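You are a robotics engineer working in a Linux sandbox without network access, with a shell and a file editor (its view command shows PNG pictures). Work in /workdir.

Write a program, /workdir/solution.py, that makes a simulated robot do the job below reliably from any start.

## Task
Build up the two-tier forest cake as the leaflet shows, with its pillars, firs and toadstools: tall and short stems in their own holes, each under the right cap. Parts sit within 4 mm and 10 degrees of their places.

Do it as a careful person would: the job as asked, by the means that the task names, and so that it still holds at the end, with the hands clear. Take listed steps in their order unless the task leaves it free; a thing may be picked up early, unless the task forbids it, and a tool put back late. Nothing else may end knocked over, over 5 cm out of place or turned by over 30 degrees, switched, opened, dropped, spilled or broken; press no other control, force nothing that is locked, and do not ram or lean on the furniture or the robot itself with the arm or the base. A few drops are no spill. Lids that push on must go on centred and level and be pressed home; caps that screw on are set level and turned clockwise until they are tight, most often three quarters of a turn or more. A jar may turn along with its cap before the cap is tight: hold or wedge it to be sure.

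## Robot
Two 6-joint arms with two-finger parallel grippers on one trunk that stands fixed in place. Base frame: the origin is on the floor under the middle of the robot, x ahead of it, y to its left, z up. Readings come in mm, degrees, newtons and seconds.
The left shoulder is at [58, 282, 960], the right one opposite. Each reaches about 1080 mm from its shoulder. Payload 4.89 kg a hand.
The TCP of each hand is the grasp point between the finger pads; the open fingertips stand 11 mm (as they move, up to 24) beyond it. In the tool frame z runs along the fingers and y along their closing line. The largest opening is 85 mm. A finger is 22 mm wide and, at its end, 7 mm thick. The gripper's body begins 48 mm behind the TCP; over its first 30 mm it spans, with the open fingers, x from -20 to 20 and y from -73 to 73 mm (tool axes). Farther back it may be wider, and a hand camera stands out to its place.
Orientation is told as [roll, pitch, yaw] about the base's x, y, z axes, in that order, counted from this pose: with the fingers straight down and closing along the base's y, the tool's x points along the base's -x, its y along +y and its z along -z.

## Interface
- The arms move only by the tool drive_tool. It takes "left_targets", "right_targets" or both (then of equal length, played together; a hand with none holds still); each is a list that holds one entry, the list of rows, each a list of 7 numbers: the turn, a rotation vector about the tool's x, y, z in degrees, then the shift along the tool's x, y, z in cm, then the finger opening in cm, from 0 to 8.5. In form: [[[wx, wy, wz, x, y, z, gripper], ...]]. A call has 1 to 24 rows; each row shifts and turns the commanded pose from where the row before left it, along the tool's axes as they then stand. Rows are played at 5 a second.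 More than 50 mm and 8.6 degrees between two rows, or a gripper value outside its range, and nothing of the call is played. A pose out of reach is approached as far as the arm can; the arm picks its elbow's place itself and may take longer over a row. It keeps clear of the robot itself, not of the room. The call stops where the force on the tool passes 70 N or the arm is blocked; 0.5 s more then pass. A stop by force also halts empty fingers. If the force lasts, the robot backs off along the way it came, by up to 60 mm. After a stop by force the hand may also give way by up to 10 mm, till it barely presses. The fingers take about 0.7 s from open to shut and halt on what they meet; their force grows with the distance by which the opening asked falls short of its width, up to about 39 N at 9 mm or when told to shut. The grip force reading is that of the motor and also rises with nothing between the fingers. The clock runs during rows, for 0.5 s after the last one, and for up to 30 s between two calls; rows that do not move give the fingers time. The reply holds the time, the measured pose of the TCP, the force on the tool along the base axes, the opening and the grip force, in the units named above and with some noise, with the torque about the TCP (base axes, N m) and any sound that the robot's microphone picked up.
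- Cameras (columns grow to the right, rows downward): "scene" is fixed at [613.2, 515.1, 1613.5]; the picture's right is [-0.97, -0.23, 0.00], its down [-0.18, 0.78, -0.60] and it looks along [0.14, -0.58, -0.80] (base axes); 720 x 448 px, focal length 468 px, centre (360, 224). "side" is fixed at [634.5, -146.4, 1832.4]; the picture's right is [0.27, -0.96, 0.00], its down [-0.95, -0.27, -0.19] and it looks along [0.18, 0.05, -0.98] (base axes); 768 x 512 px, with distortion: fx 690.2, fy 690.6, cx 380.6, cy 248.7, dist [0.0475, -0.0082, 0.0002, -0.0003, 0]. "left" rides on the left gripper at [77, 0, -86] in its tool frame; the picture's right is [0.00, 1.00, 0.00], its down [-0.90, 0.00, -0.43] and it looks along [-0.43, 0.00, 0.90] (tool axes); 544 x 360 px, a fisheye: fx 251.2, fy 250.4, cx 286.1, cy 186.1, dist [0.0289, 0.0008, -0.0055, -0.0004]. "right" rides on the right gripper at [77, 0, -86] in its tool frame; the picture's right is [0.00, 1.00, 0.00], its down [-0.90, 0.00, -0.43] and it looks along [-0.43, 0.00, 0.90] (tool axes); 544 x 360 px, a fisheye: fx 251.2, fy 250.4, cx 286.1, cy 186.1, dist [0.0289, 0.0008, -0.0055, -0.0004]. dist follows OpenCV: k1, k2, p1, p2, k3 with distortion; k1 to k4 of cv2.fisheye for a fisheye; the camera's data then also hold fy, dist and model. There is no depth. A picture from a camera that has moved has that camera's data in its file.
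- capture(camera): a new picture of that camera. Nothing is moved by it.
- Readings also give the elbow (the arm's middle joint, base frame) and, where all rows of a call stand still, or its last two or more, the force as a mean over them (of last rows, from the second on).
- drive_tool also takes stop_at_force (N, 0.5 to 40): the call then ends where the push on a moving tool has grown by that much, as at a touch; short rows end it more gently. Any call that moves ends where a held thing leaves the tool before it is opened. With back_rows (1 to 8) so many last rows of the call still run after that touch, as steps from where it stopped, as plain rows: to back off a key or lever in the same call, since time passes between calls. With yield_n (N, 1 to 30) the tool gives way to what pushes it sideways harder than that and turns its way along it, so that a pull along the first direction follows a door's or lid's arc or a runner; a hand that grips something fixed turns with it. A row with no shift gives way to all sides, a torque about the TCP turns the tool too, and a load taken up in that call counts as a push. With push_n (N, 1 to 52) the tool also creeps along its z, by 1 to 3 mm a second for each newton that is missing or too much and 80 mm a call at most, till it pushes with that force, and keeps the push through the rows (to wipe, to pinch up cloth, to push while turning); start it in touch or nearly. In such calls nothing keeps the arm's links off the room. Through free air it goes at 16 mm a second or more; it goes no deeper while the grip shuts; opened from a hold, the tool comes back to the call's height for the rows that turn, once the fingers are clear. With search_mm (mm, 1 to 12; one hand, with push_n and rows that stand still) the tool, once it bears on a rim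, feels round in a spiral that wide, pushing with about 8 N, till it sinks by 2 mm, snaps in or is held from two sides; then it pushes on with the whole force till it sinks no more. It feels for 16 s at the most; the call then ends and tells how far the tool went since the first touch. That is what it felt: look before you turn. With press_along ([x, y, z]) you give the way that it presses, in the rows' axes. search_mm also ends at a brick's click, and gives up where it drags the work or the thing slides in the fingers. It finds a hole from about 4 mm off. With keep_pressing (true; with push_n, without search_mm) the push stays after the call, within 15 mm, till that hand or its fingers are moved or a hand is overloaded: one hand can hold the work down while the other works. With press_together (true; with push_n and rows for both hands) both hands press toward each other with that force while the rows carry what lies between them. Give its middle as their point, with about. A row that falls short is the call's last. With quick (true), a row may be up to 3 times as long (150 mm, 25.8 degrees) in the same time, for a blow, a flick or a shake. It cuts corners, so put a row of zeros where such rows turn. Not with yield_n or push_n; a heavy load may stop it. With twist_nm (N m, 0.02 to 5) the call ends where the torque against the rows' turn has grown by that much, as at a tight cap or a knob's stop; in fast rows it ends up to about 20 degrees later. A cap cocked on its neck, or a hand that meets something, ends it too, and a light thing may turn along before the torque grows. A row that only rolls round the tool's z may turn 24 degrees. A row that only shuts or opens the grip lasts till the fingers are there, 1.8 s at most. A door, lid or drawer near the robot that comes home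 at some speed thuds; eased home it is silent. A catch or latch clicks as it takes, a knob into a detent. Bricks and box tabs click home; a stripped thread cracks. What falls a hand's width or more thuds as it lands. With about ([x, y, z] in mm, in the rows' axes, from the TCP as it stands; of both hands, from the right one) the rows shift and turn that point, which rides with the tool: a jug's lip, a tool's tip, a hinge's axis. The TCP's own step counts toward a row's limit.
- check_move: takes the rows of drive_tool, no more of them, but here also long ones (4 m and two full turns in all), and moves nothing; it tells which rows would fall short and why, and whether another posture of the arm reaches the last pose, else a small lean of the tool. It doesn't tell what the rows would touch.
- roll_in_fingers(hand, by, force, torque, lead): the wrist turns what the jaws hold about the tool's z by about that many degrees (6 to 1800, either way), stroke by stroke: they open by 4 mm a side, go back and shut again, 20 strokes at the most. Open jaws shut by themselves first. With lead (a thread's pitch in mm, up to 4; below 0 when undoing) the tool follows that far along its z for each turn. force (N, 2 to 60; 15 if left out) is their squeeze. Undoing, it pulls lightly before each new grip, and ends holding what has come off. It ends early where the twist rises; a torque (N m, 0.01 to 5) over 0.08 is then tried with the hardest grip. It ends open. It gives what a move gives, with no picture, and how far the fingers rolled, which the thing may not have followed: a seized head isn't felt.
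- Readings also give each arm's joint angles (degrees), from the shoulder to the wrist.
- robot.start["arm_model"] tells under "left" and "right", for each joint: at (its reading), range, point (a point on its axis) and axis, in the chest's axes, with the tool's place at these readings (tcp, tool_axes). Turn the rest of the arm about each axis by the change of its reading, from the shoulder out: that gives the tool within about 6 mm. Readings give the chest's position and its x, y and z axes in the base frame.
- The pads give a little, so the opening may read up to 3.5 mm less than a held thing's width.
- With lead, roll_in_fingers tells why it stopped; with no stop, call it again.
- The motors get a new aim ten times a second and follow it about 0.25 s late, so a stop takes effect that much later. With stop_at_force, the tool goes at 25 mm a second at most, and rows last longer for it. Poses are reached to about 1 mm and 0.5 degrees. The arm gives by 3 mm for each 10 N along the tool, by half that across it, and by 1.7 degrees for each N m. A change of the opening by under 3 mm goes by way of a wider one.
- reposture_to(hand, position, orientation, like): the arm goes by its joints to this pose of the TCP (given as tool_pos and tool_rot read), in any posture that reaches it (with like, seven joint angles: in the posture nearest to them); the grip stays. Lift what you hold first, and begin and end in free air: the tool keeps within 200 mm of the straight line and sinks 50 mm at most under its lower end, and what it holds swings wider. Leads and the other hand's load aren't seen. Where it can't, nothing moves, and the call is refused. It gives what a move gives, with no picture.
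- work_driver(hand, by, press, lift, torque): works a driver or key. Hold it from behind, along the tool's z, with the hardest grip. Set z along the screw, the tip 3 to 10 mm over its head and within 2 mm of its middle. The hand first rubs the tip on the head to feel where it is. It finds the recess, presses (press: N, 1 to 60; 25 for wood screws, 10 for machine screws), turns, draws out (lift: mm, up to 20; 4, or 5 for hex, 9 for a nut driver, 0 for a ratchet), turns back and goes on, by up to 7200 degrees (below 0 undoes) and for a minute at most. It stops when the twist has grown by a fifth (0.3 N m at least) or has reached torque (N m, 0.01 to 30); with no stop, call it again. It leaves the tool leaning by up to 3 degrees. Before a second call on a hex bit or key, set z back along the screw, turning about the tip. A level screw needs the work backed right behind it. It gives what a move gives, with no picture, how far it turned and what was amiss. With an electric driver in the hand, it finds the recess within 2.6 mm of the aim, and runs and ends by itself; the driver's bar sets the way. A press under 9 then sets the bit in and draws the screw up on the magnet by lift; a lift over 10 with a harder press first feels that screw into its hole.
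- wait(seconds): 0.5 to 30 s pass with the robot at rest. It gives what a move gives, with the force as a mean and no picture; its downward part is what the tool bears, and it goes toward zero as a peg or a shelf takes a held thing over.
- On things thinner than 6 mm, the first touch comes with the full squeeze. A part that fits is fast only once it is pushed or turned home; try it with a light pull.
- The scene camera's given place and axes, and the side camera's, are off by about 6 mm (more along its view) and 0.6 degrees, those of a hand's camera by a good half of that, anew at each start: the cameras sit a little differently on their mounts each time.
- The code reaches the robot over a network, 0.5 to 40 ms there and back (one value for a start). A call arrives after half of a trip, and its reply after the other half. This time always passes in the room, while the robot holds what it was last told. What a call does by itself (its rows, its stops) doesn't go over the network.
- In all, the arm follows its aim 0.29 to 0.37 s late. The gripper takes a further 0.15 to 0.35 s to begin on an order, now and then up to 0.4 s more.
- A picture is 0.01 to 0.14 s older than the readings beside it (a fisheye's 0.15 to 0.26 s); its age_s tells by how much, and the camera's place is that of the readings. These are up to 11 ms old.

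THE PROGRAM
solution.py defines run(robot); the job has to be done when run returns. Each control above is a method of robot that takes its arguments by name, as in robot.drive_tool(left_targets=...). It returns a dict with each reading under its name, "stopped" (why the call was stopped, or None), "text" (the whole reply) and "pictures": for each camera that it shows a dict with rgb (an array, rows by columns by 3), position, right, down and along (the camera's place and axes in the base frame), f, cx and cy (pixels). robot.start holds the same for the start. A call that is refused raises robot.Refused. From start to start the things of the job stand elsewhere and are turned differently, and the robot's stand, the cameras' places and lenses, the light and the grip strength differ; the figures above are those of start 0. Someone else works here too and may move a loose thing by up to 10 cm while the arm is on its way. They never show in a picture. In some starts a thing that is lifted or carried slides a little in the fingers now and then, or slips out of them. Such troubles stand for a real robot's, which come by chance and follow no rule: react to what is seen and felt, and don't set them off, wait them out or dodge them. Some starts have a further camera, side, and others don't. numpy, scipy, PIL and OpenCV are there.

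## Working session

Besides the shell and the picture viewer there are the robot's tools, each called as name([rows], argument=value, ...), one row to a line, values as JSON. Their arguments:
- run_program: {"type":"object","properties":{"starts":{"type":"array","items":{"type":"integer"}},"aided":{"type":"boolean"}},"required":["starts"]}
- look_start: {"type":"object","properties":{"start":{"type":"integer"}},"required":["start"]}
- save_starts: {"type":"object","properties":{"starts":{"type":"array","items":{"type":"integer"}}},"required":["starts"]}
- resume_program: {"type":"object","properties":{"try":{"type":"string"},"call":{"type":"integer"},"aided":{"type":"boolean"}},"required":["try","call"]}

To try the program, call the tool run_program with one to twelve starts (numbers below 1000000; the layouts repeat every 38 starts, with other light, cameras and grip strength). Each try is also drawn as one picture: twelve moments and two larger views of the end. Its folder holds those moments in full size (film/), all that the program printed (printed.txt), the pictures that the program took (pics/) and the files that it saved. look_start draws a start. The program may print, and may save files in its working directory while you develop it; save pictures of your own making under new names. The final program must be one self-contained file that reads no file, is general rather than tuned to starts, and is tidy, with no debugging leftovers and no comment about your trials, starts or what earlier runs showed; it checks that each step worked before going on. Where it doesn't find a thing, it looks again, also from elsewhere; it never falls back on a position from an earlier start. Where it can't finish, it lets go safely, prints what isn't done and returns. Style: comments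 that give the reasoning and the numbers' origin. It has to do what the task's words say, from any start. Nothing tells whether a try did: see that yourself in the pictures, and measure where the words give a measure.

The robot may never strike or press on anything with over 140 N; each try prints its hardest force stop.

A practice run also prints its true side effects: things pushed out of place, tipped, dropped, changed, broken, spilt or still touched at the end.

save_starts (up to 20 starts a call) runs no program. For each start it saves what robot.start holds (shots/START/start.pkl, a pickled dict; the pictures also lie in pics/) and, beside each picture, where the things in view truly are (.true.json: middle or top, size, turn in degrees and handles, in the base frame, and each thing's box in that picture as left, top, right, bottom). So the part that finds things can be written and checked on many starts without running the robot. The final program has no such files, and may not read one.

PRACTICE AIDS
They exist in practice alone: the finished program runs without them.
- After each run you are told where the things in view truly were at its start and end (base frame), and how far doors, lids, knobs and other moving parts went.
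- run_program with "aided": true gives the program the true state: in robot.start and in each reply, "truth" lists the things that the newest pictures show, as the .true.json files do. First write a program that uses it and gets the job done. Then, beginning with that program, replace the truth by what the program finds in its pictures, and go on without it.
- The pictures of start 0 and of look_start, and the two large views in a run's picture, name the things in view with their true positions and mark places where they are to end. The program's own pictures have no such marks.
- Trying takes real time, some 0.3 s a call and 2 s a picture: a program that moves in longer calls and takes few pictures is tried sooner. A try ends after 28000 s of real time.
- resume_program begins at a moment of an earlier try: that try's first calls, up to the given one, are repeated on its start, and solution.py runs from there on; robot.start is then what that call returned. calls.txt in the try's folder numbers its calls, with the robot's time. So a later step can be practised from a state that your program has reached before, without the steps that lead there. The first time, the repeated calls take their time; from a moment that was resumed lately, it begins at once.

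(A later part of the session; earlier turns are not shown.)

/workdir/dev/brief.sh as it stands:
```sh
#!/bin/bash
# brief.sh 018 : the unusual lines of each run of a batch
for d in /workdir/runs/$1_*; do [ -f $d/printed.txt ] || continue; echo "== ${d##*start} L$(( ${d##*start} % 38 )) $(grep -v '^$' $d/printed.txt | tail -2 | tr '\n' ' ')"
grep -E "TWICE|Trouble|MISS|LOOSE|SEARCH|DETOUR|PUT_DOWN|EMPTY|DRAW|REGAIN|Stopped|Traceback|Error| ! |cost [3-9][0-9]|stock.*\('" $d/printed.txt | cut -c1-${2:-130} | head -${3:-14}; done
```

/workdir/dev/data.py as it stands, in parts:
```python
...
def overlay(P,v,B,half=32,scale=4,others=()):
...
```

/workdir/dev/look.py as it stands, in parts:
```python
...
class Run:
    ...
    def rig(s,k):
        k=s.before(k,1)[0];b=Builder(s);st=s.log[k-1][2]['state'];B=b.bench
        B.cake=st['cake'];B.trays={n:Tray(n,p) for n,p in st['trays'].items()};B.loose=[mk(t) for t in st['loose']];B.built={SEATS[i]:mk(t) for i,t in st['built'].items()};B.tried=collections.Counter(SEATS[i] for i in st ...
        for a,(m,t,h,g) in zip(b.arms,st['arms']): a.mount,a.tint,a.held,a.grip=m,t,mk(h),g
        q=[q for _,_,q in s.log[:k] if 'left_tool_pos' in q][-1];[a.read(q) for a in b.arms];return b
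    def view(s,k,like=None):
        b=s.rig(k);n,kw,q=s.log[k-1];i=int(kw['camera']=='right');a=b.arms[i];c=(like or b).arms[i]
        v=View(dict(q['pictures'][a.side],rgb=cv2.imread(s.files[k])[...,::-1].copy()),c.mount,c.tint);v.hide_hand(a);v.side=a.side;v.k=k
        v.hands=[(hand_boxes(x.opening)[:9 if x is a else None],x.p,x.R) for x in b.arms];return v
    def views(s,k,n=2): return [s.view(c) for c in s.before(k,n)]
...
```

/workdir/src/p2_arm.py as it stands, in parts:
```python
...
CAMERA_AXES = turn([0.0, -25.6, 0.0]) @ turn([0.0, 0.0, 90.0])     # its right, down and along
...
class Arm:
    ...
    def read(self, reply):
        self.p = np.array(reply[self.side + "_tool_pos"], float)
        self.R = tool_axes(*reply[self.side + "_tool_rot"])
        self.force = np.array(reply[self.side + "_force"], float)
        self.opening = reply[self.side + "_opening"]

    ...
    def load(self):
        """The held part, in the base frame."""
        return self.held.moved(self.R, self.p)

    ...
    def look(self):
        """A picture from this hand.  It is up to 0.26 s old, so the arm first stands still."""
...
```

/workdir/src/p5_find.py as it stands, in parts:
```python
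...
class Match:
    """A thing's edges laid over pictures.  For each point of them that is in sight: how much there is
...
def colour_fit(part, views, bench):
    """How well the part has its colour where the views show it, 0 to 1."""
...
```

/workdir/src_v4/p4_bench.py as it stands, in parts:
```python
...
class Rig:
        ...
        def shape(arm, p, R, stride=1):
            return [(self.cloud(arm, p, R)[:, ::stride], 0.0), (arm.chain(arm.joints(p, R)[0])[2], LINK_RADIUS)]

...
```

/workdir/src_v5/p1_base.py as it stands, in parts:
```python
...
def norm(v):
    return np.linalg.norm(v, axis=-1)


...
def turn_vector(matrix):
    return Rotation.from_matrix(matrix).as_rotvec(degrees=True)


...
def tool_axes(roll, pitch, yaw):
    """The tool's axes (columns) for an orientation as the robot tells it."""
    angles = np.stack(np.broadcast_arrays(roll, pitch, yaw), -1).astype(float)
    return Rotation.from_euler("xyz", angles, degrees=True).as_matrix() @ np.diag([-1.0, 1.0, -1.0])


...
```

run_program(starts=[217,220,226,193,205,209,216,224,225,227])

```text
start 217: the program ran to its end; ended at 1268 s after 881 calls; force stops 0; side effects: none; picture: runs/020_start217/film.png
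truly, at the start (base frame, mm): forest cake middle [854.0, -38.0, 780.0], turned -92.0 degrees; cake pillar middle [844.0, 309.0, 801.0], turned -101.0 degrees; cake pillar middle [835.0, 259.0, 801.0], turned -101.0 degrees; cake pillar middle [826.0, 210.0, 801.0], turned -101.0 degrees; cake pillar middle [816.0, 161.0, 801.0], turned -101.0 degrees; small cake tier middle [930.0, -294.0, 791.0], turned -70.0 degrees; tall toadstool stem middle [737.0, 278.0, 788.0], turned -101.0 degrees; red toadstool cap middle [737.0, -295.0, 758.0], turned -74.0 degrees; short toadstool stem middle [739.0, 422.0, 761.0], turned 39.0 degrees; yellow toadstool cap middle [688.0, -375.0, 759.0], turned -74.0 degrees; short toadstool stem middle [669.0, 189.0, 777.0], turned -101.0 degrees; brown toadstool cap middle [771.0, -418.0, 758.0], turned -74.0 degrees; tall toadstool stem middle [718.0, 180.0, 788.0], turned -101.0 degrees; yellow toadstool cap middle [706.0, -437.0, 759.0], turned -74.0 degrees; short toadstool stem middle [678.0, 238.0, 777.0], turned -101.0 degrees; brown toadstool cap middle [671.0, -314.0, 758.0], turned -74.0 degrees
truly, at the end (base frame, mm): forest cake middle [854.0, -38.0, 780.0], turned -92.0 degrees; cake pillar middle [911.0, -68.0, 815.0], turned -86.0 degrees; cake pillar middle [855.0, -66.0, 815.0], turned -116.0 degrees; cake pillar middle [912.0, -12.0, 815.0], turned -86.0 degrees; cake pillar middle [856.0, -10.0, 815.0], turned -108.0 degrees; small cake tier middle [883.0, -38.0, 912.0], turned -92.0 degrees; tall toadstool stem middle [823.0, 37.0, 841.0], turned -160.0 degrees; red toadstool cap middle [883.0, -38.0, 965.0], turned -97.0 degrees; short toadstool stem middle [759.0, 47.0, 765.0], turned -109.0 degrees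; yellow toadstool cap middle [780.0, -6.0, 854.0], turned 38.0 degrees; short toadstool stem middle [779.0, -66.0, 830.0], turned -116.0 degrees; brown toadstool cap middle [759.0, 47.0, 788.0], turned -82.0 degrees; tall toadstool stem middle [818.0, -111.0, 841.0], turned -79.0 degrees; yellow toadstool cap middle [819.0, -111.0, 877.0], turned -7.0 degrees; short toadstool stem middle [779.0, -6.0, 830.0], turned -62.0 degrees; brown toadstool cap middle [779.0, -66.0, 853.0], turned -97.0 degrees

start 220: the program ran to its end; ended at 1042 s after 700 calls; force stops 0; side effects: none; picture: runs/020_start220/film.png
truly, at the start (base frame, mm): forest cake middle [873.0, -128.0, 780.0], turned -93.0 degrees; cake pillar middle [948.0, 230.0, 801.0], turned -90.0 degrees; cake pillar middle [948.0, 180.0, 801.0], turned -90.0 degrees; cake pillar middle [948.0, 130.0, 801.0], turned -90.0 degrees; cake pillar middle [948.0, 80.0, 801.0], turned -90.0 degrees; small cake tier middle [949.0, -393.0, 791.0], turned 35.0 degrees; tall toadstool stem middle [848.0, 180.0, 788.0], turned -90.0 degrees; red toadstool cap middle [794.0, -338.0, 758.0], turned -90.0 degrees; short toadstool stem middle [781.0, 278.0, 761.0], turned 70.0 degrees; yellow toadstool cap middle [726.0, -402.0, 759.0], turned -90.0 degrees; short toadstool stem middle [798.0, 80.0, 777.0], turned -90.0 degrees; brown toadstool cap middle [794.0, -466.0, 758.0], turned -90.0 degrees; tall toadstool stem middle [848.0, 80.0, 788.0], turned -90.0 degrees; yellow toadstool cap middle [829.0, -544.0, 751.0], turned -81.0 degrees; short toadstool stem middle [764.0, 155.0, 761.0], turned 135.0 degrees; brown toadstool cap middle [726.0, -338.0, 758.0], turned -90.0 degrees
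truly, at the end (base frame, mm): forest cake middle [873.0, -128.0, 780.0], turned -93.0 degrees; cake pillar middle [876.0, -100.0, 815.0], turned -135.0 degrees; cake pillar middle [874.0, -156.0, 815.0], turned -158.0 degrees; cake pillar middle [931.0, -102.0, 815.0], turned -120.0 degrees; cake pillar middle [930.0, -159.0, 815.0], turned -135.0 degrees; small cake tier middle [949.0, -393.0, 791.0], turned 35.0 degrees; tall toadstool stem middle [843.0, -53.0, 841.0], turned -120.0 degrees; red toadstool cap middle [794.0, -338.0, 758.0], turned -90.0 degrees; short toadstool stem middle [800.0, -95.0, 830.0], turned 88.0 degrees; yellow toadstool cap middle [726.0, -402.0, 759.0], turned -90.0 degrees; short toadstool stem middle [797.0, -154.0, 830.0], turned -83.0 degrees; brown toadstool cap middle [780.0, -42.0, 788.0], turned -68.0 degrees; tall toadstool stem middle [836.0, -201.0, 841.0], turned -74.0 degrees; yellow toadstool cap middle [799.0, -94.0, 854.0], turned -20.0 degrees; short toadstool stem middle [779.0, -42.0, 765.0], turned 75.0 degrees; brown toadstool cap middle [726.0, -338.0, 758.0], turned -90.0 degrees

start 226: the program ran to its end; ended at 1430 s after 949 calls; force stops 0; side effects: none; picture: runs/020_start226/film.png
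truly, at the start (base frame, mm): forest cake middle [852.0, -16.0, 780.0], turned -91.0 degrees; cake pillar middle [946.0, 331.0, 801.0], turned -90.0 degrees; cake pillar middle [946.0, 281.0, 801.0], turned -90.0 degrees; cake pillar middle [946.0, 231.0, 801.0], turned -90.0 degrees; cake pillar middle [946.0, 181.0, 801.0], turned -90.0 degrees; small cake tier middle [947.0, -317.0, 791.0], turned -102.0 degrees; tall toadstool stem middle [846.0, 281.0, 788.0], turned -90.0 degrees; red toadstool cap middle [823.0, -229.0, 758.0], turned -88.0 degrees; short toadstool stem middle [757.0, 387.0, 761.0], turned 44.0 degrees; yellow toadstool cap middle [756.0, -295.0, 759.0], turned -88.0 degrees; short toadstool stem middle [796.0, 181.0, 777.0], turned -90.0 degrees; brown toadstool cap middle [826.0, -357.0, 758.0], turned -88.0 degrees; tall toadstool stem middle [846.0, 181.0, 788.0], turned -90.0 degrees; yellow toadstool cap middle [879.0, -447.0, 751.0], turned -24.0 degrees; short toadstool stem middle [796.0, 231.0, 777.0], turned -90.0 degrees; brown toadstool cap middle [735.0, -222.0, 758.0], turned -53.0 degrees
truly, at the end (base frame, mm): forest cake middle [851.0, -16.0, 780.0], turned -90.0 degrees; cake pillar middle [853.0, -44.0, 815.0], turned -91.0 degrees; cake pillar middle [910.0, 11.0, 815.0], turned -90.0 degrees; cake pillar middle [853.0, 12.0, 815.0], turned -96.0 degrees; cake pillar middle [909.0, -44.0, 815.0], turned -150.0 degrees; small cake tier middle [880.0, -17.0, 912.0], turned -91.0 degrees; tall toadstool stem middle [818.0, -90.0, 841.0], turned -152.0 degrees; red toadstool cap middle [819.0, 58.0, 876.0], turned -119.0 degrees; short toadstool stem middle [754.0, 67.0, 765.0], turned -91.0 degrees; yellow toadstool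 cap middle [818.0, -90.0, 877.0], turned -43.0 degrees; short toadstool stem middle [775.0, -46.0, 830.0], turned -128.0 degrees; brown toadstool cap middle [776.0, -46.0, 853.0], turned -126.0 degrees; tall toadstool stem middle [818.0, 58.0, 841.0], turned -157.0 degrees; yellow toadstool cap middle [777.0, 15.0, 854.0], turned 5.0 degrees; short toadstool stem middle [776.0, 15.0, 830.0], turned -127.0 degrees; brown toadstool cap middle [754.0, 67.0, 788.0], turned -46.0 degrees

start 193: the program ran to its end; ended at 1373 s after 944 calls; force stops 0; side effects: none; picture: runs/020_start193/film.png
truly, at the start (base frame, mm): forest cake middle [866.0, -148.0, 780.0], turned -93.0 degrees; cake pillar middle [932.0, 274.0, 801.0], turned -77.0 degrees; cake pillar middle [943.0, 226.0, 801.0], turned -77.0 degrees; cake pillar middle [955.0, 177.0, 801.0], turned -77.0 degrees; cake pillar middle [966.0, 128.0, 801.0], turned -77.0 degrees; small cake tier middle [1015.0, -402.0, 791.0], turned -81.0 degrees; tall toadstool stem middle [846.0, 203.0, 788.0], turned -77.0 degrees; red toadstool cap middle [833.0, -405.0, 758.0], turned -91.0 degrees; short toadstool stem middle [774.0, 277.0, 761.0], turned -131.0 degrees; yellow toadstool cap middle [765.0, -469.0, 759.0], turned -91.0 degrees; short toadstool stem middle [793.0, 51.0, 761.0], turned -158.0 degrees; brown toadstool cap middle [847.0, -546.0, 758.0], turned 117.0 degrees; tall toadstool stem middle [883.0, 41.0, 748.0], turned -167.0 degrees; yellow toadstool cap middle [752.0, -559.0, 759.0], turned 65.0 degrees; short toadstool stem middle [809.0, 143.0, 777.0], turned -77.0 degrees; brown toadstool cap middle [744.0, -397.0, 758.0], turned 69.0 degrees
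truly, at the end (base frame, mm): forest cake middle [866.0, -148.0, 780.0], turned -93.0 degrees; cake pillar middle [870.0, -120.0, 815.0], turned -122.0 degrees; cake pillar middle [923.0, -179.0, 815.0], turned -144.0 degrees; cake pillar middle [867.0, -177.0, 816.0], turned -122.0 degrees; cake pillar middle [925.0, -123.0, 815.0], turned -115.0 degrees; small cake tier middle [896.0, -150.0, 912.0], turned -93.0 degrees; tall toadstool stem middle [837.0, -73.0, 841.0], turned -135.0 degrees; red toadstool cap middle [895.0, -150.0, 966.0], turned -121.0 degrees; short toadstool stem middle [793.0, -114.0, 830.0], turned 48.0 degrees; yellow toadstool cap middle [830.0, -221.0, 877.0], turned -46.0 degrees; short toadstool stem middle [790.0, -175.0, 830.0], turned -160.0 degrees; brown toadstool cap middle [791.0, -174.0, 853.0], turned 171.0 degrees; tall toadstool stem middle [829.0, -221.0, 841.0], turned -1.0 degrees; yellow toadstool cap middle [794.0, -115.0, 854.0], turned 71.0 degrees; short toadstool stem middle [772.0, -62.0, 765.0], turned -129.0 degrees; brown toadstool cap middle [772.0, -62.0, 788.0], turned 71.0 degrees

start 205: the program ran to its end; ended at 1845 s after 1105 calls; force stops 0; side effects: none; picture: runs/020_start205/film.png
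truly, at the start (base frame, mm): forest cake middle [814.0, 20.0, 780.0], turned 8.0 degrees; cake pillar middle [911.0, 381.0, 801.0], turned -89.0 degrees; cake pillar middle [912.0, 331.0, 801.0], turned -89.0 degrees; cake pillar middle [912.0, 281.0, 801.0], turned -89.0 degrees; cake pillar middle [913.0, 231.0, 801.0], turned -89.0 degrees; small cake tier middle [870.0, -247.0, 791.0], turned -76.0 degrees; tall toadstool stem middle [812.0, 330.0, 788.0], turned -89.0 degrees; red toadstool cap middle [742.0, -254.0, 758.0], turned -99.0 degrees; short toadstool stem middle [708.0, 400.0, 761.0], turned -102.0 degrees; yellow toadstool cap middle [665.0, -307.0, 759.0], turned -99.0 degrees; short toadstool stem middle [763.0, 229.0, 777.0], turned -89.0 degrees; brown toadstool cap middle [722.0, -380.0, 758.0], turned -99.0 degrees; tall toadstool stem middle [813.0, 230.0, 788.0], turned -89.0 degrees; yellow toadstool cap middle [655.0, -370.0, 759.0], turned -99.0 degrees; short toadstool stem middle [708.0, 265.0, 747.0], turned -88.0 degrees; brown toadstool cap middle [637.0, -232.0, 756.0], turned -106.0 degrees
truly, at the end (base frame, mm): forest cake middle [780.0, 20.0, 780.0], turned 10.0 degrees; cake pillar middle [798.0, 82.0, 815.0], turned -88.0 degrees; cake pillar middle [807.0, 26.0, 815.0], turned -103.0 degrees; cake pillar middle [742.0, 73.0, 815.0], turned -87.0 degrees; cake pillar middle [753.0, 18.0, 815.0], turned -30.0 degrees; small cake tier middle [774.0, 49.0, 912.0], turned -80.0 degrees; tall toadstool stem middle [713.0, -24.0, 841.0], turned -178.0 degrees; red toadstool cap middle [713.0, -25.0, 876.0], turned -59.0 degrees; short toadstool stem middle [716.0, -91.0, 765.0], turned 155.0 degrees; yellow toadstool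 cap middle [763.0, -59.0, 854.0], turned -133.0 degrees; short toadstool stem middle [823.0, -49.0, 830.0], turned 167.0 degrees; brown toadstool cap middle [822.0, -49.0, 853.0], turned -141.0 degrees; tall toadstool stem middle [858.0, 0.0, 841.0], turned -118.0 degrees; yellow toadstool cap middle [858.0, -1.0, 877.0], turned 9.0 degrees; short toadstool stem middle [763.0, -58.0, 830.0], turned -157.0 degrees; brown toadstool cap middle [716.0, -91.0, 788.0], turned 154.0 degrees

start 209: the program ran to its end; ended at 1166 s after 779 calls; force stops 0; side effects: none; picture: runs/020_start209/film.png
truly, at the start (base frame, mm): forest cake middle [826.0, -122.0, 780.0], turned 4.0 degrees; cake pillar middle [888.0, 237.0, 801.0], turned -91.0 degrees; cake pillar middle [887.0, 187.0, 801.0], turned -91.0 degrees; cake pillar middle [886.0, 137.0, 801.0], turned -91.0 degrees; cake pillar middle [886.0, 87.0, 801.0], turned -91.0 degrees; small cake tier middle [926.0, -434.0, 791.0], turned -170.0 degrees; tall toadstool stem middle [787.0, 188.0, 788.0], turned -91.0 degrees; red toadstool cap middle [758.0, -372.0, 758.0], turned -37.0 degrees; short toadstool stem middle [757.0, 290.0, 761.0], turned -7.0 degrees; yellow toadstool cap middle [693.0, -448.0, 759.0], turned -90.0 degrees; short toadstool stem middle [680.0, 100.0, 747.0], turned 85.0 degrees; brown toadstool cap middle [762.0, -512.0, 758.0], turned -90.0 degrees; tall toadstool stem middle [786.0, 88.0, 788.0], turned -91.0 degrees; yellow toadstool cap middle [686.0, -498.0, 759.0], turned 21.0 degrees; short toadstool stem middle [700.0, 166.0, 761.0], turned 129.0 degrees; brown toadstool cap middle [676.0, -394.0, 758.0], turned 89.0 degrees
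truly, at the end (base frame, mm): forest cake middle [826.0, -122.0, 780.0], turned 4.0 degrees; cake pillar middle [793.0, -66.0, 815.0], turned -98.0 degrees; cake pillar middle [799.0, -122.0, 815.0], turned -159.0 degrees; cake pillar middle [850.0, -62.0, 815.0], turned -61.0 degrees; cake pillar middle [854.0, -117.0, 815.0], turned -91.0 degrees; small cake tier middle [926.0, -434.0, 791.0], turned -170.0 degrees; tall toadstool stem middle [755.0, -160.0, 841.0], turned -61.0 degrees; red toadstool cap middle [758.0, -372.0, 758.0], turned -37.0 degrees; short toadstool stem middle [802.0, -198.0, 830.0], turned -168.0 degrees; yellow toadstool cap middle [902.0, -149.0, 877.0], turned 0.0 degrees; short toadstool stem middle [862.0, -195.0, 830.0], turned 5.0 degrees; brown toadstool cap middle [752.0, -225.0, 788.0], turned 68.0 degrees; tall toadstool stem middle [902.0, -149.0, 841.0], turned -45.0 degrees; yellow toadstool cap middle [802.0, -198.0, 854.0], turned 21.0 degrees; short toadstool stem middle [752.0, -225.0, 765.0], turned 176.0 degrees; brown toadstool cap middle [862.0, -196.0, 853.0], turned 119.0 degrees

start 216: the program ran to its end; ended at 1578 s after 1001 calls; force stops 0; side effects: none; picture: runs/020_start216/film.png
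truly, at the start (base frame, mm): forest cake middle [813.0, -185.0, 780.0], turned -90.0 degrees; cake pillar middle [898.0, 180.0, 801.0], turned -90.0 degrees; cake pillar middle [898.0, 130.0, 801.0], turned -90.0 degrees; cake pillar middle [898.0, 80.0, 801.0], turned -90.0 degrees; cake pillar middle [898.0, 30.0, 801.0], turned -90.0 degrees; small cake tier middle [875.0, -492.0, 791.0], turned -114.0 degrees; tall toadstool stem middle [798.0, 130.0, 788.0], turned -90.0 degrees; red toadstool cap middle [736.0, -410.0, 758.0], turned 122.0 degrees; short toadstool stem middle [783.0, 228.0, 761.0], turned 25.0 degrees; yellow toadstool cap middle [667.0, -501.0, 759.0], turned -89.0 degrees; short toadstool stem middle [767.0, -21.0, 747.0], turned 175.0 degrees; brown toadstool cap middle [736.0, -564.0, 758.0], turned -89.0 degrees; tall toadstool stem middle [798.0, 30.0, 788.0], turned -90.0 degrees; yellow toadstool cap middle [662.0, -552.0, 759.0], turned 150.0 degrees; short toadstool stem middle [693.0, 63.0, 747.0], turned -89.0 degrees; brown toadstool cap middle [665.0, -437.0, 758.0], turned -89.0 degrees
truly, at the end (base frame, mm): forest cake middle [813.0, -185.0, 780.0], turned -90.0 degrees; cake pillar middle [814.0, -158.0, 815.0], turned -135.0 degrees; cake pillar middle [871.0, -157.0, 815.0], turned -165.0 degrees; cake pillar middle [815.0, -213.0, 815.0], turned -75.0 degrees; cake pillar middle [872.0, -213.0, 815.0], turned -135.0 degrees; small cake tier middle [843.0, -185.0, 912.0], turned -90.0 degrees; tall toadstool stem middle [780.0, -111.0, 841.0], turned -120.0 degrees; red toadstool cap middle [843.0, -185.0, 965.0], turned 173.0 degrees; short toadstool stem middle [715.0, -103.0, 765.0], turned 61.0 degrees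; yellow toadstool cap middle [738.0, -155.0, 854.0], turned -89.0 degrees; short toadstool stem middle [737.0, -216.0, 830.0], turned 13.0 degrees; brown toadstool cap middle [715.0, -103.0, 788.0], turned -36.0 degrees; tall toadstool stem middle [780.0, -260.0, 841.0], turned -87.0 degrees; yellow toadstool cap middle [780.0, -260.0, 877.0], turned -157.0 degrees; short toadstool stem middle [738.0, -155.0, 830.0], turned -60.0 degrees; brown toadstool cap middle [737.0, -216.0, 853.0], turned -45.0 degrees

start 224: the program ran to its end; ended at 1369 s after 923 calls; force stops 0; side effects: none; picture: runs/020_start224/film.png
truly, at the start (base frame, mm): forest cake middle [826.0, -93.0, 780.0], turned -98.0 degrees; cake pillar middle [955.0, 275.0, 801.0], turned -104.0 degrees; cake pillar middle [943.0, 227.0, 801.0], turned -104.0 degrees; cake pillar middle [931.0, 178.0, 801.0], turned -104.0 degrees; cake pillar middle [919.0, 130.0, 801.0], turned -104.0 degrees; small cake tier middle [904.0, -366.0, 791.0], turned -118.0 degrees; tall toadstool stem middle [846.0, 251.0, 788.0], turned -104.0 degrees; red toadstool cap middle [731.0, -322.0, 758.0], turned -78.0 degrees; short toadstool stem middle [709.0, 292.0, 761.0], turned 100.0 degrees; yellow toadstool cap middle [678.0, -398.0, 759.0], turned -78.0 degrees; short toadstool stem middle [718.0, 172.0, 747.0], turned -92.0 degrees; brown toadstool cap middle [757.0, -447.0, 758.0], turned -78.0 degrees; tall toadstool stem middle [784.0, 95.0, 748.0], turned 1.0 degrees; yellow toadstool cap middle [707.0, -496.0, 757.0], turned -1.0 degrees; short toadstool stem middle [786.0, 215.0, 777.0], turned -104.0 degrees; brown toadstool cap middle [665.0, -336.0, 758.0], turned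 -78.0 degrees
truly, at the end (base frame, mm): forest cake middle [826.0, -93.0, 780.0], turned -98.0 degrees; cake pillar middle [880.0, -129.0, 815.0], turned -119.0 degrees; cake pillar middle [824.0, -121.0, 815.0], turned -134.0 degrees; cake pillar middle [832.0, -65.0, 815.0], turned -149.0 degrees; cake pillar middle [887.0, -74.0, 815.0], turned -164.0 degrees; small cake tier middle [856.0, -98.0, 912.0], turned -98.0 degrees; tall toadstool stem middle [803.0, -16.0, 841.0], turned -126.0 degrees; red toadstool cap middle [857.0, -99.0, 965.0], turned -104.0 degrees; short toadstool stem middle [739.0, 1.0, 765.0], turned -44.0 degrees; yellow toadstool cap middle [784.0, -163.0, 877.0], turned -25.0 degrees; short toadstool stem middle [748.0, -114.0, 830.0], turned 112.0 degrees; brown toadstool cap middle [739.0, 1.0, 788.0], turned -62.0 degrees; tall toadstool stem middle [783.0, -163.0, 841.0], turned 60.0 degrees; yellow toadstool cap middle [757.0, -53.0, 854.0], turned 90.0 degrees; short toadstool stem middle [756.0, -53.0, 830.0], turned -149.0 degrees; brown toadstool cap middle [748.0, -114.0, 853.0], turned -109.0 degrees

start 225: the program ran to its end; ended at 1538 s after 996 calls; force stops 0; side effects: none; picture: runs/020_start225/film.png
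truly, at the start (base frame, mm): forest cake middle [844.0, -109.0, 780.0], turned -90.0 degrees; cake pillar middle [816.0, 265.0, 801.0], turned -87.0 degrees; cake pillar middle [819.0, 216.0, 801.0], turned -87.0 degrees; cake pillar middle [821.0, 166.0, 801.0], turned -87.0 degrees; cake pillar middle [824.0, 116.0, 801.0], turned -87.0 degrees; small cake tier middle [878.0, -345.0, 791.0], turned -82.0 degrees; tall toadstool stem middle [719.0, 211.0, 788.0], turned -87.0 degrees; red toadstool cap middle [735.0, -312.0, 758.0], turned -86.0 degrees; short toadstool stem middle [740.0, 351.0, 761.0], turned -129.0 degrees; yellow toadstool cap middle [672.0, -381.0, 759.0], turned -86.0 degrees; short toadstool stem middle [638.0, 117.0, 761.0], turned -88.0 degrees; brown toadstool cap middle [745.0, -440.0, 758.0], turned -86.0 degrees; tall toadstool stem middle [707.0, 44.0, 748.0], turned -162.0 degrees; yellow toadstool cap middle [663.0, -492.0, 755.0], turned 75.0 degrees; short toadstool stem middle [671.0, 158.0, 777.0], turned -87.0 degrees; brown toadstool cap middle [667.0, -317.0, 758.0], turned -86.0 degrees
truly, at the end (base frame, mm): forest cake middle [844.0, -109.0, 780.0], turned -90.0 degrees; cake pillar middle [846.0, -137.0, 815.0], turned -72.0 degrees; cake pillar middle [902.0, -81.0, 815.0], turned -80.0 degrees; cake pillar middle [846.0, -81.0, 815.0], turned -102.0 degrees; cake pillar middle [903.0, -136.0, 815.0], turned -117.0 degrees; small cake tier middle [875.0, -109.0, 912.0], turned -89.0 degrees; tall toadstool stem middle [812.0, -35.0, 841.0], turned -124.0 degrees; red toadstool cap middle [876.0, -109.0, 965.0], turned -124.0 degrees; short toadstool stem middle [770.0, -78.0, 830.0], turned -95.0 degrees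; yellow toadstool cap middle [770.0, -78.0, 854.0], turned -3.0 degrees; short toadstool stem middle [746.0, -26.0, 765.0], turned -126.0 degrees; brown toadstool cap middle [746.0, -26.0, 788.0], turned -50.0 degrees; tall toadstool stem middle [812.0, -182.0, 841.0], turned -75.0 degrees; yellow toadstool cap middle [813.0, -182.0, 877.0], turned 107.0 degrees; short toadstool stem middle [769.0, -139.0, 830.0], turned -27.0 degrees; brown toadstool cap middle [770.0, -139.0, 853.0], turned -115.0 degrees

start 227: the program ran to its end; ended at 1547 s after 990 calls; force stops 0; side effects: none; picture: runs/020_start227/film.png
truly, at the start (base frame, mm): forest cake middle [852.0, -35.0, 780.0], turned -171.0 degrees; cake pillar middle [922.0, 330.0, 801.0], turned -89.0 degrees; cake pillar middle [922.0, 280.0, 801.0], turned -89.0 degrees; cake pillar middle [923.0, 230.0, 801.0], turned -89.0 degrees; cake pillar middle [923.0, 180.0, 801.0], turned -89.0 degrees; small cake tier middle [895.0, -326.0, 791.0], turned 80.0 degrees; tall toadstool stem middle [822.0, 279.0, 788.0], turned -89.0 degrees; red toadstool cap middle [757.0, -256.0, 758.0], turned -90.0 degrees; short toadstool stem middle [772.0, 328.0, 777.0], turned -89.0 degrees; yellow toadstool cap middle [689.0, -320.0, 759.0], turned -90.0 degrees; short toadstool stem middle [773.0, 178.0, 777.0], turned -89.0 degrees; brown toadstool cap middle [757.0, -384.0, 758.0], turned -90.0 degrees; tall toadstool stem middle [823.0, 179.0, 788.0], turned -89.0 degrees; yellow toadstool cap middle [791.0, -455.0, 751.0], turned 57.0 degrees; short toadstool stem middle [705.0, 249.0, 761.0], turned 17.0 degrees; brown toadstool cap middle [689.0, -256.0, 758.0], turned -90.0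 degrees
truly, at the end (base frame, mm): forest cake middle [817.0, -39.0, 780.0], turned -170.0 degrees; cake pillar middle [799.0, -101.0, 815.0], turned -127.0 degrees; cake pillar middle [846.0, -36.0, 815.0], turned -120.0 degrees; cake pillar middle [789.0, -45.0, 815.0], turned -89.0 degrees; cake pillar middle [854.0, -91.0, 815.0], turned -149.0 degrees; small cake tier middle [822.0, -68.0, 912.0], turned 100.0 degrees; tall toadstool stem middle [739.0, -19.0, 841.0], turned -119.0 degrees; red toadstool cap middle [883.0, 6.0, 876.0], turned -127.0 degrees; short toadstool stem middle [834.0, 40.0, 830.0], turned -67.0 degrees; yellow toadstool cap middle [834.0, 40.0, 854.0], turned 14.0 degrees; short toadstool stem middle [775.0, 30.0, 830.0], turned -78.0 degrees; brown toadstool cap middle [776.0, 30.0, 853.0], turned 45.0 degrees; tall toadstool stem middle [884.0, 6.0, 841.0], turned -148.0 degrees; yellow toadstool cap middle [739.0, -19.0, 877.0], turned 95.0 degrees; short toadstool stem middle [882.0, 72.0, 765.0], turned 47.0 degrees; brown toadstool cap middle [881.0, 72.0, 788.0], turned -97.0 degrees
```

```bash
cd /workdir && dev/brief.sh 020 170 24
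```

```text
== 193 L3 The cake is built. calls 944 pics 158 cpu 99 MB 286 
[ 377   536] PLAN_DETOUR
[ 405   582] PUT_DOWN
[ 414   594]   left d [ 1.7 -0.9 -0. ] lean 93.5 sc 0.48 LOOSE
[ 722  1021]   lower MISS (0, 0) short 15.0 off [0.  1.7] force [0.1 0.1 1. ]
== 205 L15 The cake is built. calls 1105 pics 192 cpu 269 MB 289 
[ 209   336] PLAN_DETOUR
[ 220   357] PICK short [728 266 750] lean 95 sc 0.33 l tilt 60@26 (6,5) cost 30
[ 237   386] PUT_DOWN
[ 260   417]   left d [-0.5 -0.5  0. ] lean 0.1 sc 0.51 LOOSE
[ 734  1112] PLAN_DETOUR
[ 760  1187] PUT_DOWN
Trouble: the fir is not seen where it was put
[ 787  1225] SEARCH
[ 796  1240] PLAN_DETOUR
[ 820  1311] PUT_DOWN
[ 840  1336]   left d [ 0.1  0.  -0. ] lean 0.0 sc 0.52 LOOSE
[ 840  1336] PLAN_DETOUR
[ 849  1359] PICK fir [762 230 756] lean 0 sc 0.52 r tilt 50@58 (6,5) cost 32
[ 885  1441] DRAW_NEARER
[ 904  1478] REGAIN_CAKE
[ 916  1502] PLAN_DETOUR
[ 942  1576] PUT_DOWN
[ 957  1594]   left d [ 0.2 -0.5 -0. ] lean 0.0 sc 0.63 LOOSE
== 209 L19 Not built in: tier, red calls 779 pics 128 cpu 92 MB 287 
[ 735  1102] PICK fir [836  88 756] lean 0 sc 0.46 r tilt -10@58 (-4,7) cost 30
Trouble: the right arm finds no way to [ 480. -520. 1050.]
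Trouble: the right arm finds no way to [ 480. -520. 1050.]
Trouble: the right arm finds no way to [ 480. -520. 1050.]
Trouble: the right arm finds no way to [ 480. -520. 1050.]
Trouble: the right arm finds no way to [ 480. -520. 1050.]
Trouble: the right arm finds no way to [ 480. -520. 1050.]
Trouble: the right arm finds no way to [ 480. -520. 1050.]
Trouble: the right arm finds no way to [ 480. -520. 1050.]
Trouble: the right arm finds no way to [ 480. -520. 1050.]
Trouble: the right arm finds no way to [ 480. -520. 1050.]
Trouble: the right arm finds no way to [ 480. -520. 1050.]
Trouble: the right arm finds no way to [ 480. -520. 1050.]
Trouble: the right arm finds no way to [ 480. -520. 1050.]
Trouble: the right arm finds no way to [ 480. -520. 1050.]
Trouble: the right arm finds no way to [ 480. -520. 1050.]
Stopped: too many tries have come to nothing
Trouble: the right arm finds no way to [ 480. -520. 1050.]
== 216 L26 The cake is built. calls 1001 pics 173 cpu 111 MB 287 
[  65   102] stock cake [ 812.6 -185.8  269.9] built 0 loose 20 missing {} ('short', 0.26)
[ 289   444] PLAN_DETOUR
[ 313   488] PUT_DOWN
[ 322   498]   left d [ 0.6 -0.2 -0. ] lean 95.0 sc 0.44 LOOSE
Trouble: a short is no longer where it was
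[ 334   518] SEARCH
[ 416   648]   lower MISS (0, 0) short 14.3 off [0.5 0.2] force [-0.3  0.  -0.8]
Trouble: there is no room for the hand at the fir's place
[ 735  1133] EMPTY
[ 744  1154] PUT_DOWN
[ 762  1180]   left d [-0.3  0.7 -0.1] lean 0.1 sc 0.65 LOOSE
== 217 L27 The cake is built. calls 881 pics 150 cpu 88 MB 282 
== 220 L30 Not built in: brown, red, yellow, fir, fir, fir, fir, tier, red calls 700 pics 150 cpu 68 MB 288 
Trouble: a brown is no longer where it was
[ 430   628] SEARCH
Trouble: a brown is no longer where it was
[ 449   657] SEARCH
Trouble: a brown is no longer where it was
[ 468   686] SEARCH
Trouble: a brown is no longer where it was
[ 488   718] SEARCH
Trouble: a yellow is no longer where it was
[ 545   799] SEARCH
Trouble: a brown is no longer where it was
[ 644   957] SEARCH
Trouble: a brown is no longer where it was
[ 663   983] SEARCH
Trouble: a brown is no longer where it was
[ 682  1008] SEARCH
[ 691  1021] PLAN_DETOUR
Stopped: no grip has room for a brown
== 224 L34 The cake is built. calls 923 pics 158 cpu 104 MB 286 
[  97   168]   lower MISS (0, 0) short 65.1 off [0.5 1.3] force [-0.3  0.8 -0.5]
[ 310   451] PLAN_DETOUR
[ 320   469] PICK short [739 167 749] lean 95 sc 0.34 r tilt -60@26 (-6,5) cost 31
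[ 397   577] PLAN_DETOUR
[ 407   596] PICK tall [792 127 750] lean 94 sc 0.38 r tilt -70@28 (-6,5) cost 31
[ 556   805]   gauge TWICE d [ 0.2 -0.1 -0.5] ang 2.0 sc 0.57 sight 1.9 eye [-38 158  77]
== 225 L35 The cake is built. calls 996 pics 177 cpu 134 MB 287 
[  65   102] stock cake [ 844.5 -108.8  270.1] built 0 loose 20 missing {} ('fir', 0.28)
[ 203   319]   lower MISS (0, 0) short 65.6 off [-0.1 -0.4] force [-0.2  0.1 -0.3]
[ 376   550] PLAN_DETOUR
[ 386   569] PICK tall [705  77 750] lean 93 sc 0.45 r tilt 80@36 (-8,4) cost 60
Trouble: the yellow lies otherwise than it seemed, and needs another grip
[ 623   908]   gauge TWICE d [-1.9 -0.1 -2. ] ang 27.5 sc 0.68 sight 1.8 eye [-118  116   48]
[ 760  1126] PLAN_DETOUR
[ 771  1151] PICK fir [753  80 756] lean 94 sc 0.28 l tilt 70@28 (8,4) cost 38
Trouble: a fir is no longer where it was
[ 783  1181] SEARCH
[ 792  1194] PLAN_DETOUR
[ 799  1209] PICK fir [752  79 752] lean 85 sc 0.47 l tilt 80@58 (-4,7) cost 35
[ 817  1248] PUT_DOWN
[ 838  1274]   left d [-0.1 -0.1 -0. ] lean 0.1 sc 0.63 LOOSE
== 226 L36 The cake is built. calls 949 pics 162 cpu 103 MB 288 
[ 390   564]   ! ['stopped in row 14 (left hand): the held thing left the tool; the commanded pose is now the measured one']
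Trouble: the left arm did not get to its goal: stopped in row 14 (left hand): the held thing left the tool; the commanded pose is now the measured one
[ 394   572] EMPTY
Trouble: the tall has slipped out of the fingers
[ 395   573] SEARCH
[ 878  1309]   ! ['stopped in row 8 (right hand): the held thing left the tool; the commanded pose is now the measured one']
Trouble: the right arm did not get to its goal: stopped in row 8 (right hand): the held thing left the tool; the commanded pose is now the measured one
[ 881  1315] EMPTY
Trouble: the red has slipped out of the fingers
[ 882  1316] SEARCH
== 227 L37 The cake is built. calls 990 pics 167 cpu 170 MB 288 
[ 605   859] DRAW_NEARER
[ 625   900] REGAIN_CAKE
[ 637   924] PLAN_DETOUR
[ 662   998] PUT_DOWN
[ 680  1019]   lower MISS (0, 0) short 15.6 off [-0.9  0.3] force [-0.3  0.   0.6]
[ 707  1054]   left d [-1.  -0.7  0. ] lean 0.1 sc 0.51 LOOSE
[ 748  1128] PLAN_DETOUR
[ 759  1159] PICK fir [872 229 756] lean 0 sc 0.44 l tilt -50@58 (-8,4) cost 30
```

```bash
cd /workdir && grep -v '^$' runs/020_start220/printed.txt | sed -n '/\[ 4[0-9][0-9] /,$p' | cut -c1-150 | head -60; cat > dev/t4.py <<'E'
exec(open('/workdir/dev/look.py').read())
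np.set_printoptions(precision=1,suppress=True,linewidth=200)
r=Run('020_start220')
rows=[]
for k in (427,446,541,641):
    vs=r.views(k,2);b=r.rig(vs[-1].k);B=b.bench
    P=min([p for p in B.loose if p.kind in ('brown','yellow')],key=lambda p:norm((p.foot-b.arms[1].p)[:2]))
    print(k,[v.k for v in vs],P.kind,P.foot,P.lean,P.score,[round(float(Match(P,[v],B,[P]).score),2) for v in vs],[round(float(colour_fit(P,[v],B)),2) for v in vs],colour_fit(P,vs,B))
    rows.append(np.hstack([overlay(P,v,B,100,1) for v in vs]+[overlay(P,v,B,50,2) for v in vs]))
cv2.imwrite('v/a.png',np.vstack(rows)[...,::-1])
E
python3 dev/t4.py
```

```text
[ 406   595]   gauge d [ 0.7  0.  -3.6] ang 0.1 sc 0.36 sight 0.3 eye [-143  145   88]
[ 412   602]   lower in (0, 0) short 2.8 off [-0.2 -0.2] force [0.2 0.2 1.2]
[ 418   607]   left d [ 0.  -0.5  0. ] lean 0.1 sc 0.40 
[ 418   607] PICK brown [ 794 -467  748] lean 0 sc 0.80 r tilt 10@6 (0,4) cost 11
Trouble: a brown is no longer where it was
[ 430   628] SEARCH
[ 439   644] stock cake [ 872.  -130.1  267.3] built 9 loose 11 missing {}
[ 439   644] PICK brown [ 726 -339  748] lean 1 sc 0.75 r tilt 0@8 (4,7) cost 11
Trouble: a brown is no longer where it was
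[ 449   657] SEARCH
[ 458   669]   cake d [0.9 1.5 0.2] holes 2
[ 458   669] stock cake [ 873.  -128.6  267.5] built 9 loose 11 missing {}
[ 458   669] PICK brown [ 794 -466  748] lean 0 sc 0.81 r tilt -10@6 (0,4) cost 11
Trouble: a brown is no longer where it was
[ 468   686] SEARCH
[ 477   698] stock cake [ 873.  -128.6  267.5] built 9 loose 11 missing {}
[ 477   698] PICK brown [ 794 -466  748] lean 0 sc 0.80 r tilt 0@6 (-6,5) cost 11
Trouble: a brown is no longer where it was
[ 488   718] SEARCH
[ 497   731] stock cake [ 873.  -128.6  267.5] built 9 loose 11 missing {}
[ 497   731] PICK brown [ 794 -467  748] lean 0 sc 0.81 r tilt -20@6 (6,5) cost 11
[ 512   756]   got d [ 0.8 -0.1  0. ] sc 0.00 open 34.6
[ 521   768]   gauge d [ 0.5  0.2 -2.1] ang 0.4 sc 0.65 sight 1.2 eye [ 10 265  72]
[ 527   775]   lower in (0, 0) short 1.6 off [0.  0.3] force [-0.3 -0.3  1.8]
[ 533   780]   left d [ 0.6 -0.   0.7] lean 0.7 sc 0.68 
[ 533   780] PICK yellow [ 726 -403  748] lean 0 sc 0.86 r tilt 0@6 (-4,7) cost 9
Trouble: a yellow is no longer where it was
[ 545   799] SEARCH
[ 554   811] stock cake [ 873.  -128.1  267.5] built 10 loose 9 missing {'brown': 1}
[ 598   890] stock cake [ 873.2 -128.9  267.3] built 10 loose 10 missing {}
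[ 598   890] PICK yellow [ 830 -544  740] lean 0 sc 0.84 r tilt 0@8 (-4,7) cost 9
[ 609   908]   got d [0.9 0.4 0. ] sc 0.00 open 30.3
[ 620   926]   gauge d [ 1.2  0.  -1.8] ang 0.6 sc 0.72 sight 1.2 eye [-113  109   77]
[ 624   931]   lower in (0, 0) short 1.6 off [0.1 0.2] force [ 0.1 -1.1  0.5]
[ 630   936]   left d [-0.1 -0.2  0.7] lean 1.6 sc 0.70 
[ 630   936] PICK brown [ 726 -339  748] lean 1 sc 0.67 r tilt -10@8 (4,7) cost 9
Trouble: a brown is no longer where it was
[ 644   957] SEARCH
[ 653   970] stock cake [ 873.2 -128.8  267.2] built 11 loose 9 missing {}
[ 653   970] PICK brown [ 726 -339  748] lean 0 sc 0.83 r tilt 10@8 (-4,7) cost 9
Trouble: a brown is no longer where it was
[ 663   983] SEARCH
[ 672   996] stock cake [ 873.3 -128.6  267.1] built 11 loose 9 missing {}
[ 672   996] PICK brown [ 726 -338  748] lean 0 sc 0.83 r tilt 20@6 (-6,5) cost 11
Trouble: a brown is no longer where it was
[ 682  1008] SEARCH
[ 691  1021] stock cake [ 873.2 -128.4  267.4] built 11 loose 9 missing {}
[ 691  1021] PLAN_DETOUR
Stopped: no grip has room for a brown
Not built in: brown, red, yellow, fir, fir, fir, fir, tier, red
calls 700 pics 150 cpu 68 MB 288
427 [423, 427] brown [ 794.4 -466.9  748.1] 0.44020592687662086 0.7977635612324762 [0.76, 0.0] [0.43, 0.0] 0.4294117647058823
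446 [442, 446] brown [ 726.3 -338.8  747.9] 0.5499051918422284 0.7494462915721585 [0.73, 0.0] [0.37, 0.0] 0.3738562091503268
541 [533, 538] brown [ 722.3 -338.5  767.9] 178.99537749327015 0.8105512981448393 [0.18, 0.25] [0.63, 0.54] 0.6342245989304813
641 [637, 641] brown [ 726.4 -338.8  748. ] 0.5268723122002702 0.6726817492190534 [0.67, 0.0] [0.48, 0.0] 0.4751633986928105
```

View /workdir/v/a.png

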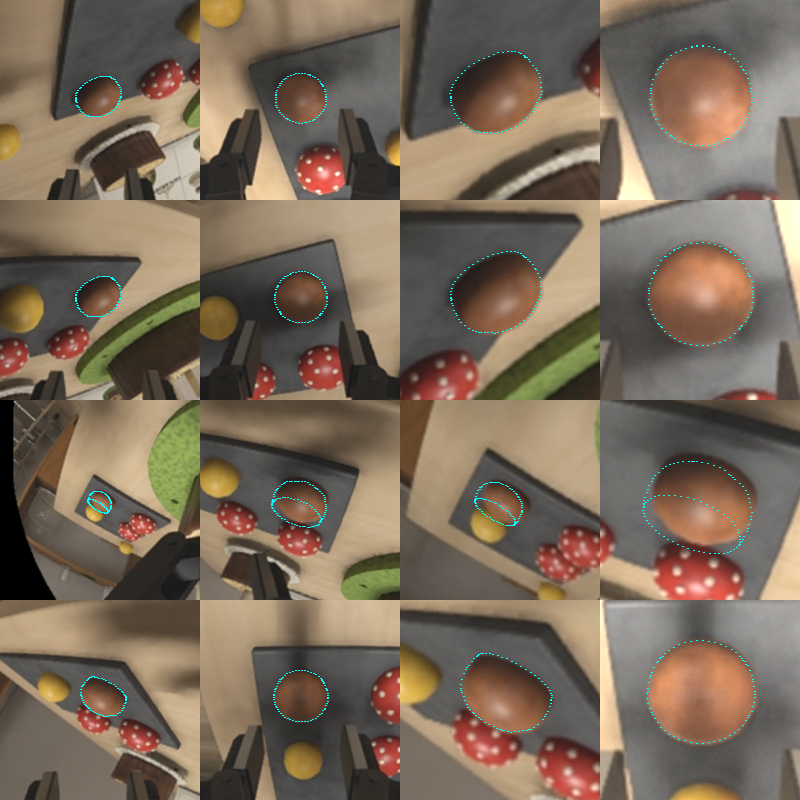

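```bash
cd /workdir && cat > dev/t4.py <<'E'
exec(open('/workdir/dev/look.py').read())
np.set_printoptions(precision=1,suppress=True,linewidth=200)
r=Run('020_start220')
for k in (423,427,446,538):
    v=r.view(k);a=r.rig(k).arms[1];print(k,v.free.mean(),norm(a.p-v.eye),a.R.T@(v.picture['position']-a.p),a.mount)
seen={}
for f in sorted(glob.glob('runs/*/start.pk'))+sorted(glob.glob('shots/*/start.pkl')):
    s=pickle.load(open(f,'rb'))
    for side in ('left','right'):
        if side not in s['pictures']: continue
        c=s['pictures'][side];R=tool_axes(*s[side+'_tool_rot']);A=R.T@np.stack([c[k] for k in('right','down','along')],1)
        seen[f,side]=np.r_[R.T@(np.array(c['position'])-s[side+'_tool_pos']),turn_vector(A@CAMERA_AXES.T),c['f'],c['rgb'].shape[:2],c['cx'],c['cy'],c.get('model')=='fisheye']
V=np.array(list(seen.values()));print(len(V));print(np.percentile(V,[0,5,50,95,100],axis=0));print(np.sort(norm(V[:,:3]))[-12:])
print([(k[0].split('/')[1],k[1][0],v[:3]) for k,v in seen.items() if norm(v[:3])>121][:12])
E
python3 dev/t4.py
```

```text
423 0.7181474673202615 124.60123934372483 [ 75.4  -0.5 -84.5] [  3.9  -4.4 -10.4   0.1   0.2   0.3]
427 0.1992544934640523 125.2696113726759 [ 76.   -0.9 -84.9] [  3.9  -4.4 -10.4   0.1   0.2   0.3]
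446 0.1854779411764706 125.15121698597396 [ 75.6  -0.3 -85.1] [  3.9  -4.4 -10.4   0.1   0.2   0.3]
538 0.7205116421568627 124.07332917177347 [ 75.1  -0.3 -84.1] [  3.9  -4.4 -10.4   0.1   0.2   0.3]
218
[[ 75.5  -1.1 -87.   -0.1  -0.1  -0.2 251.2 360.  544.  286.1 186.1   1. ]
 [ 75.9  -0.9 -86.9  -0.1   0.   -0.1 251.2 360.  544.  286.1 186.1   1. ]
 [ 76.7  -0.1 -86.5   0.    0.1   0.  251.2 360.  544.  286.1 186.1   1. ]
 [ 77.8   0.9 -86.2   0.1   0.2   0.1 251.2 360.  544.  286.1 186.1   1. ]
 [ 78.3   1.  -85.    0.2   0.3   0.1 251.2 360.  544.  286.1 186.1   1. ]]
[116.6 116.6 116.6 116.6 116.6 116.6 116.6 116.6 116.6 116.6 116.7 116.7]
[]
```

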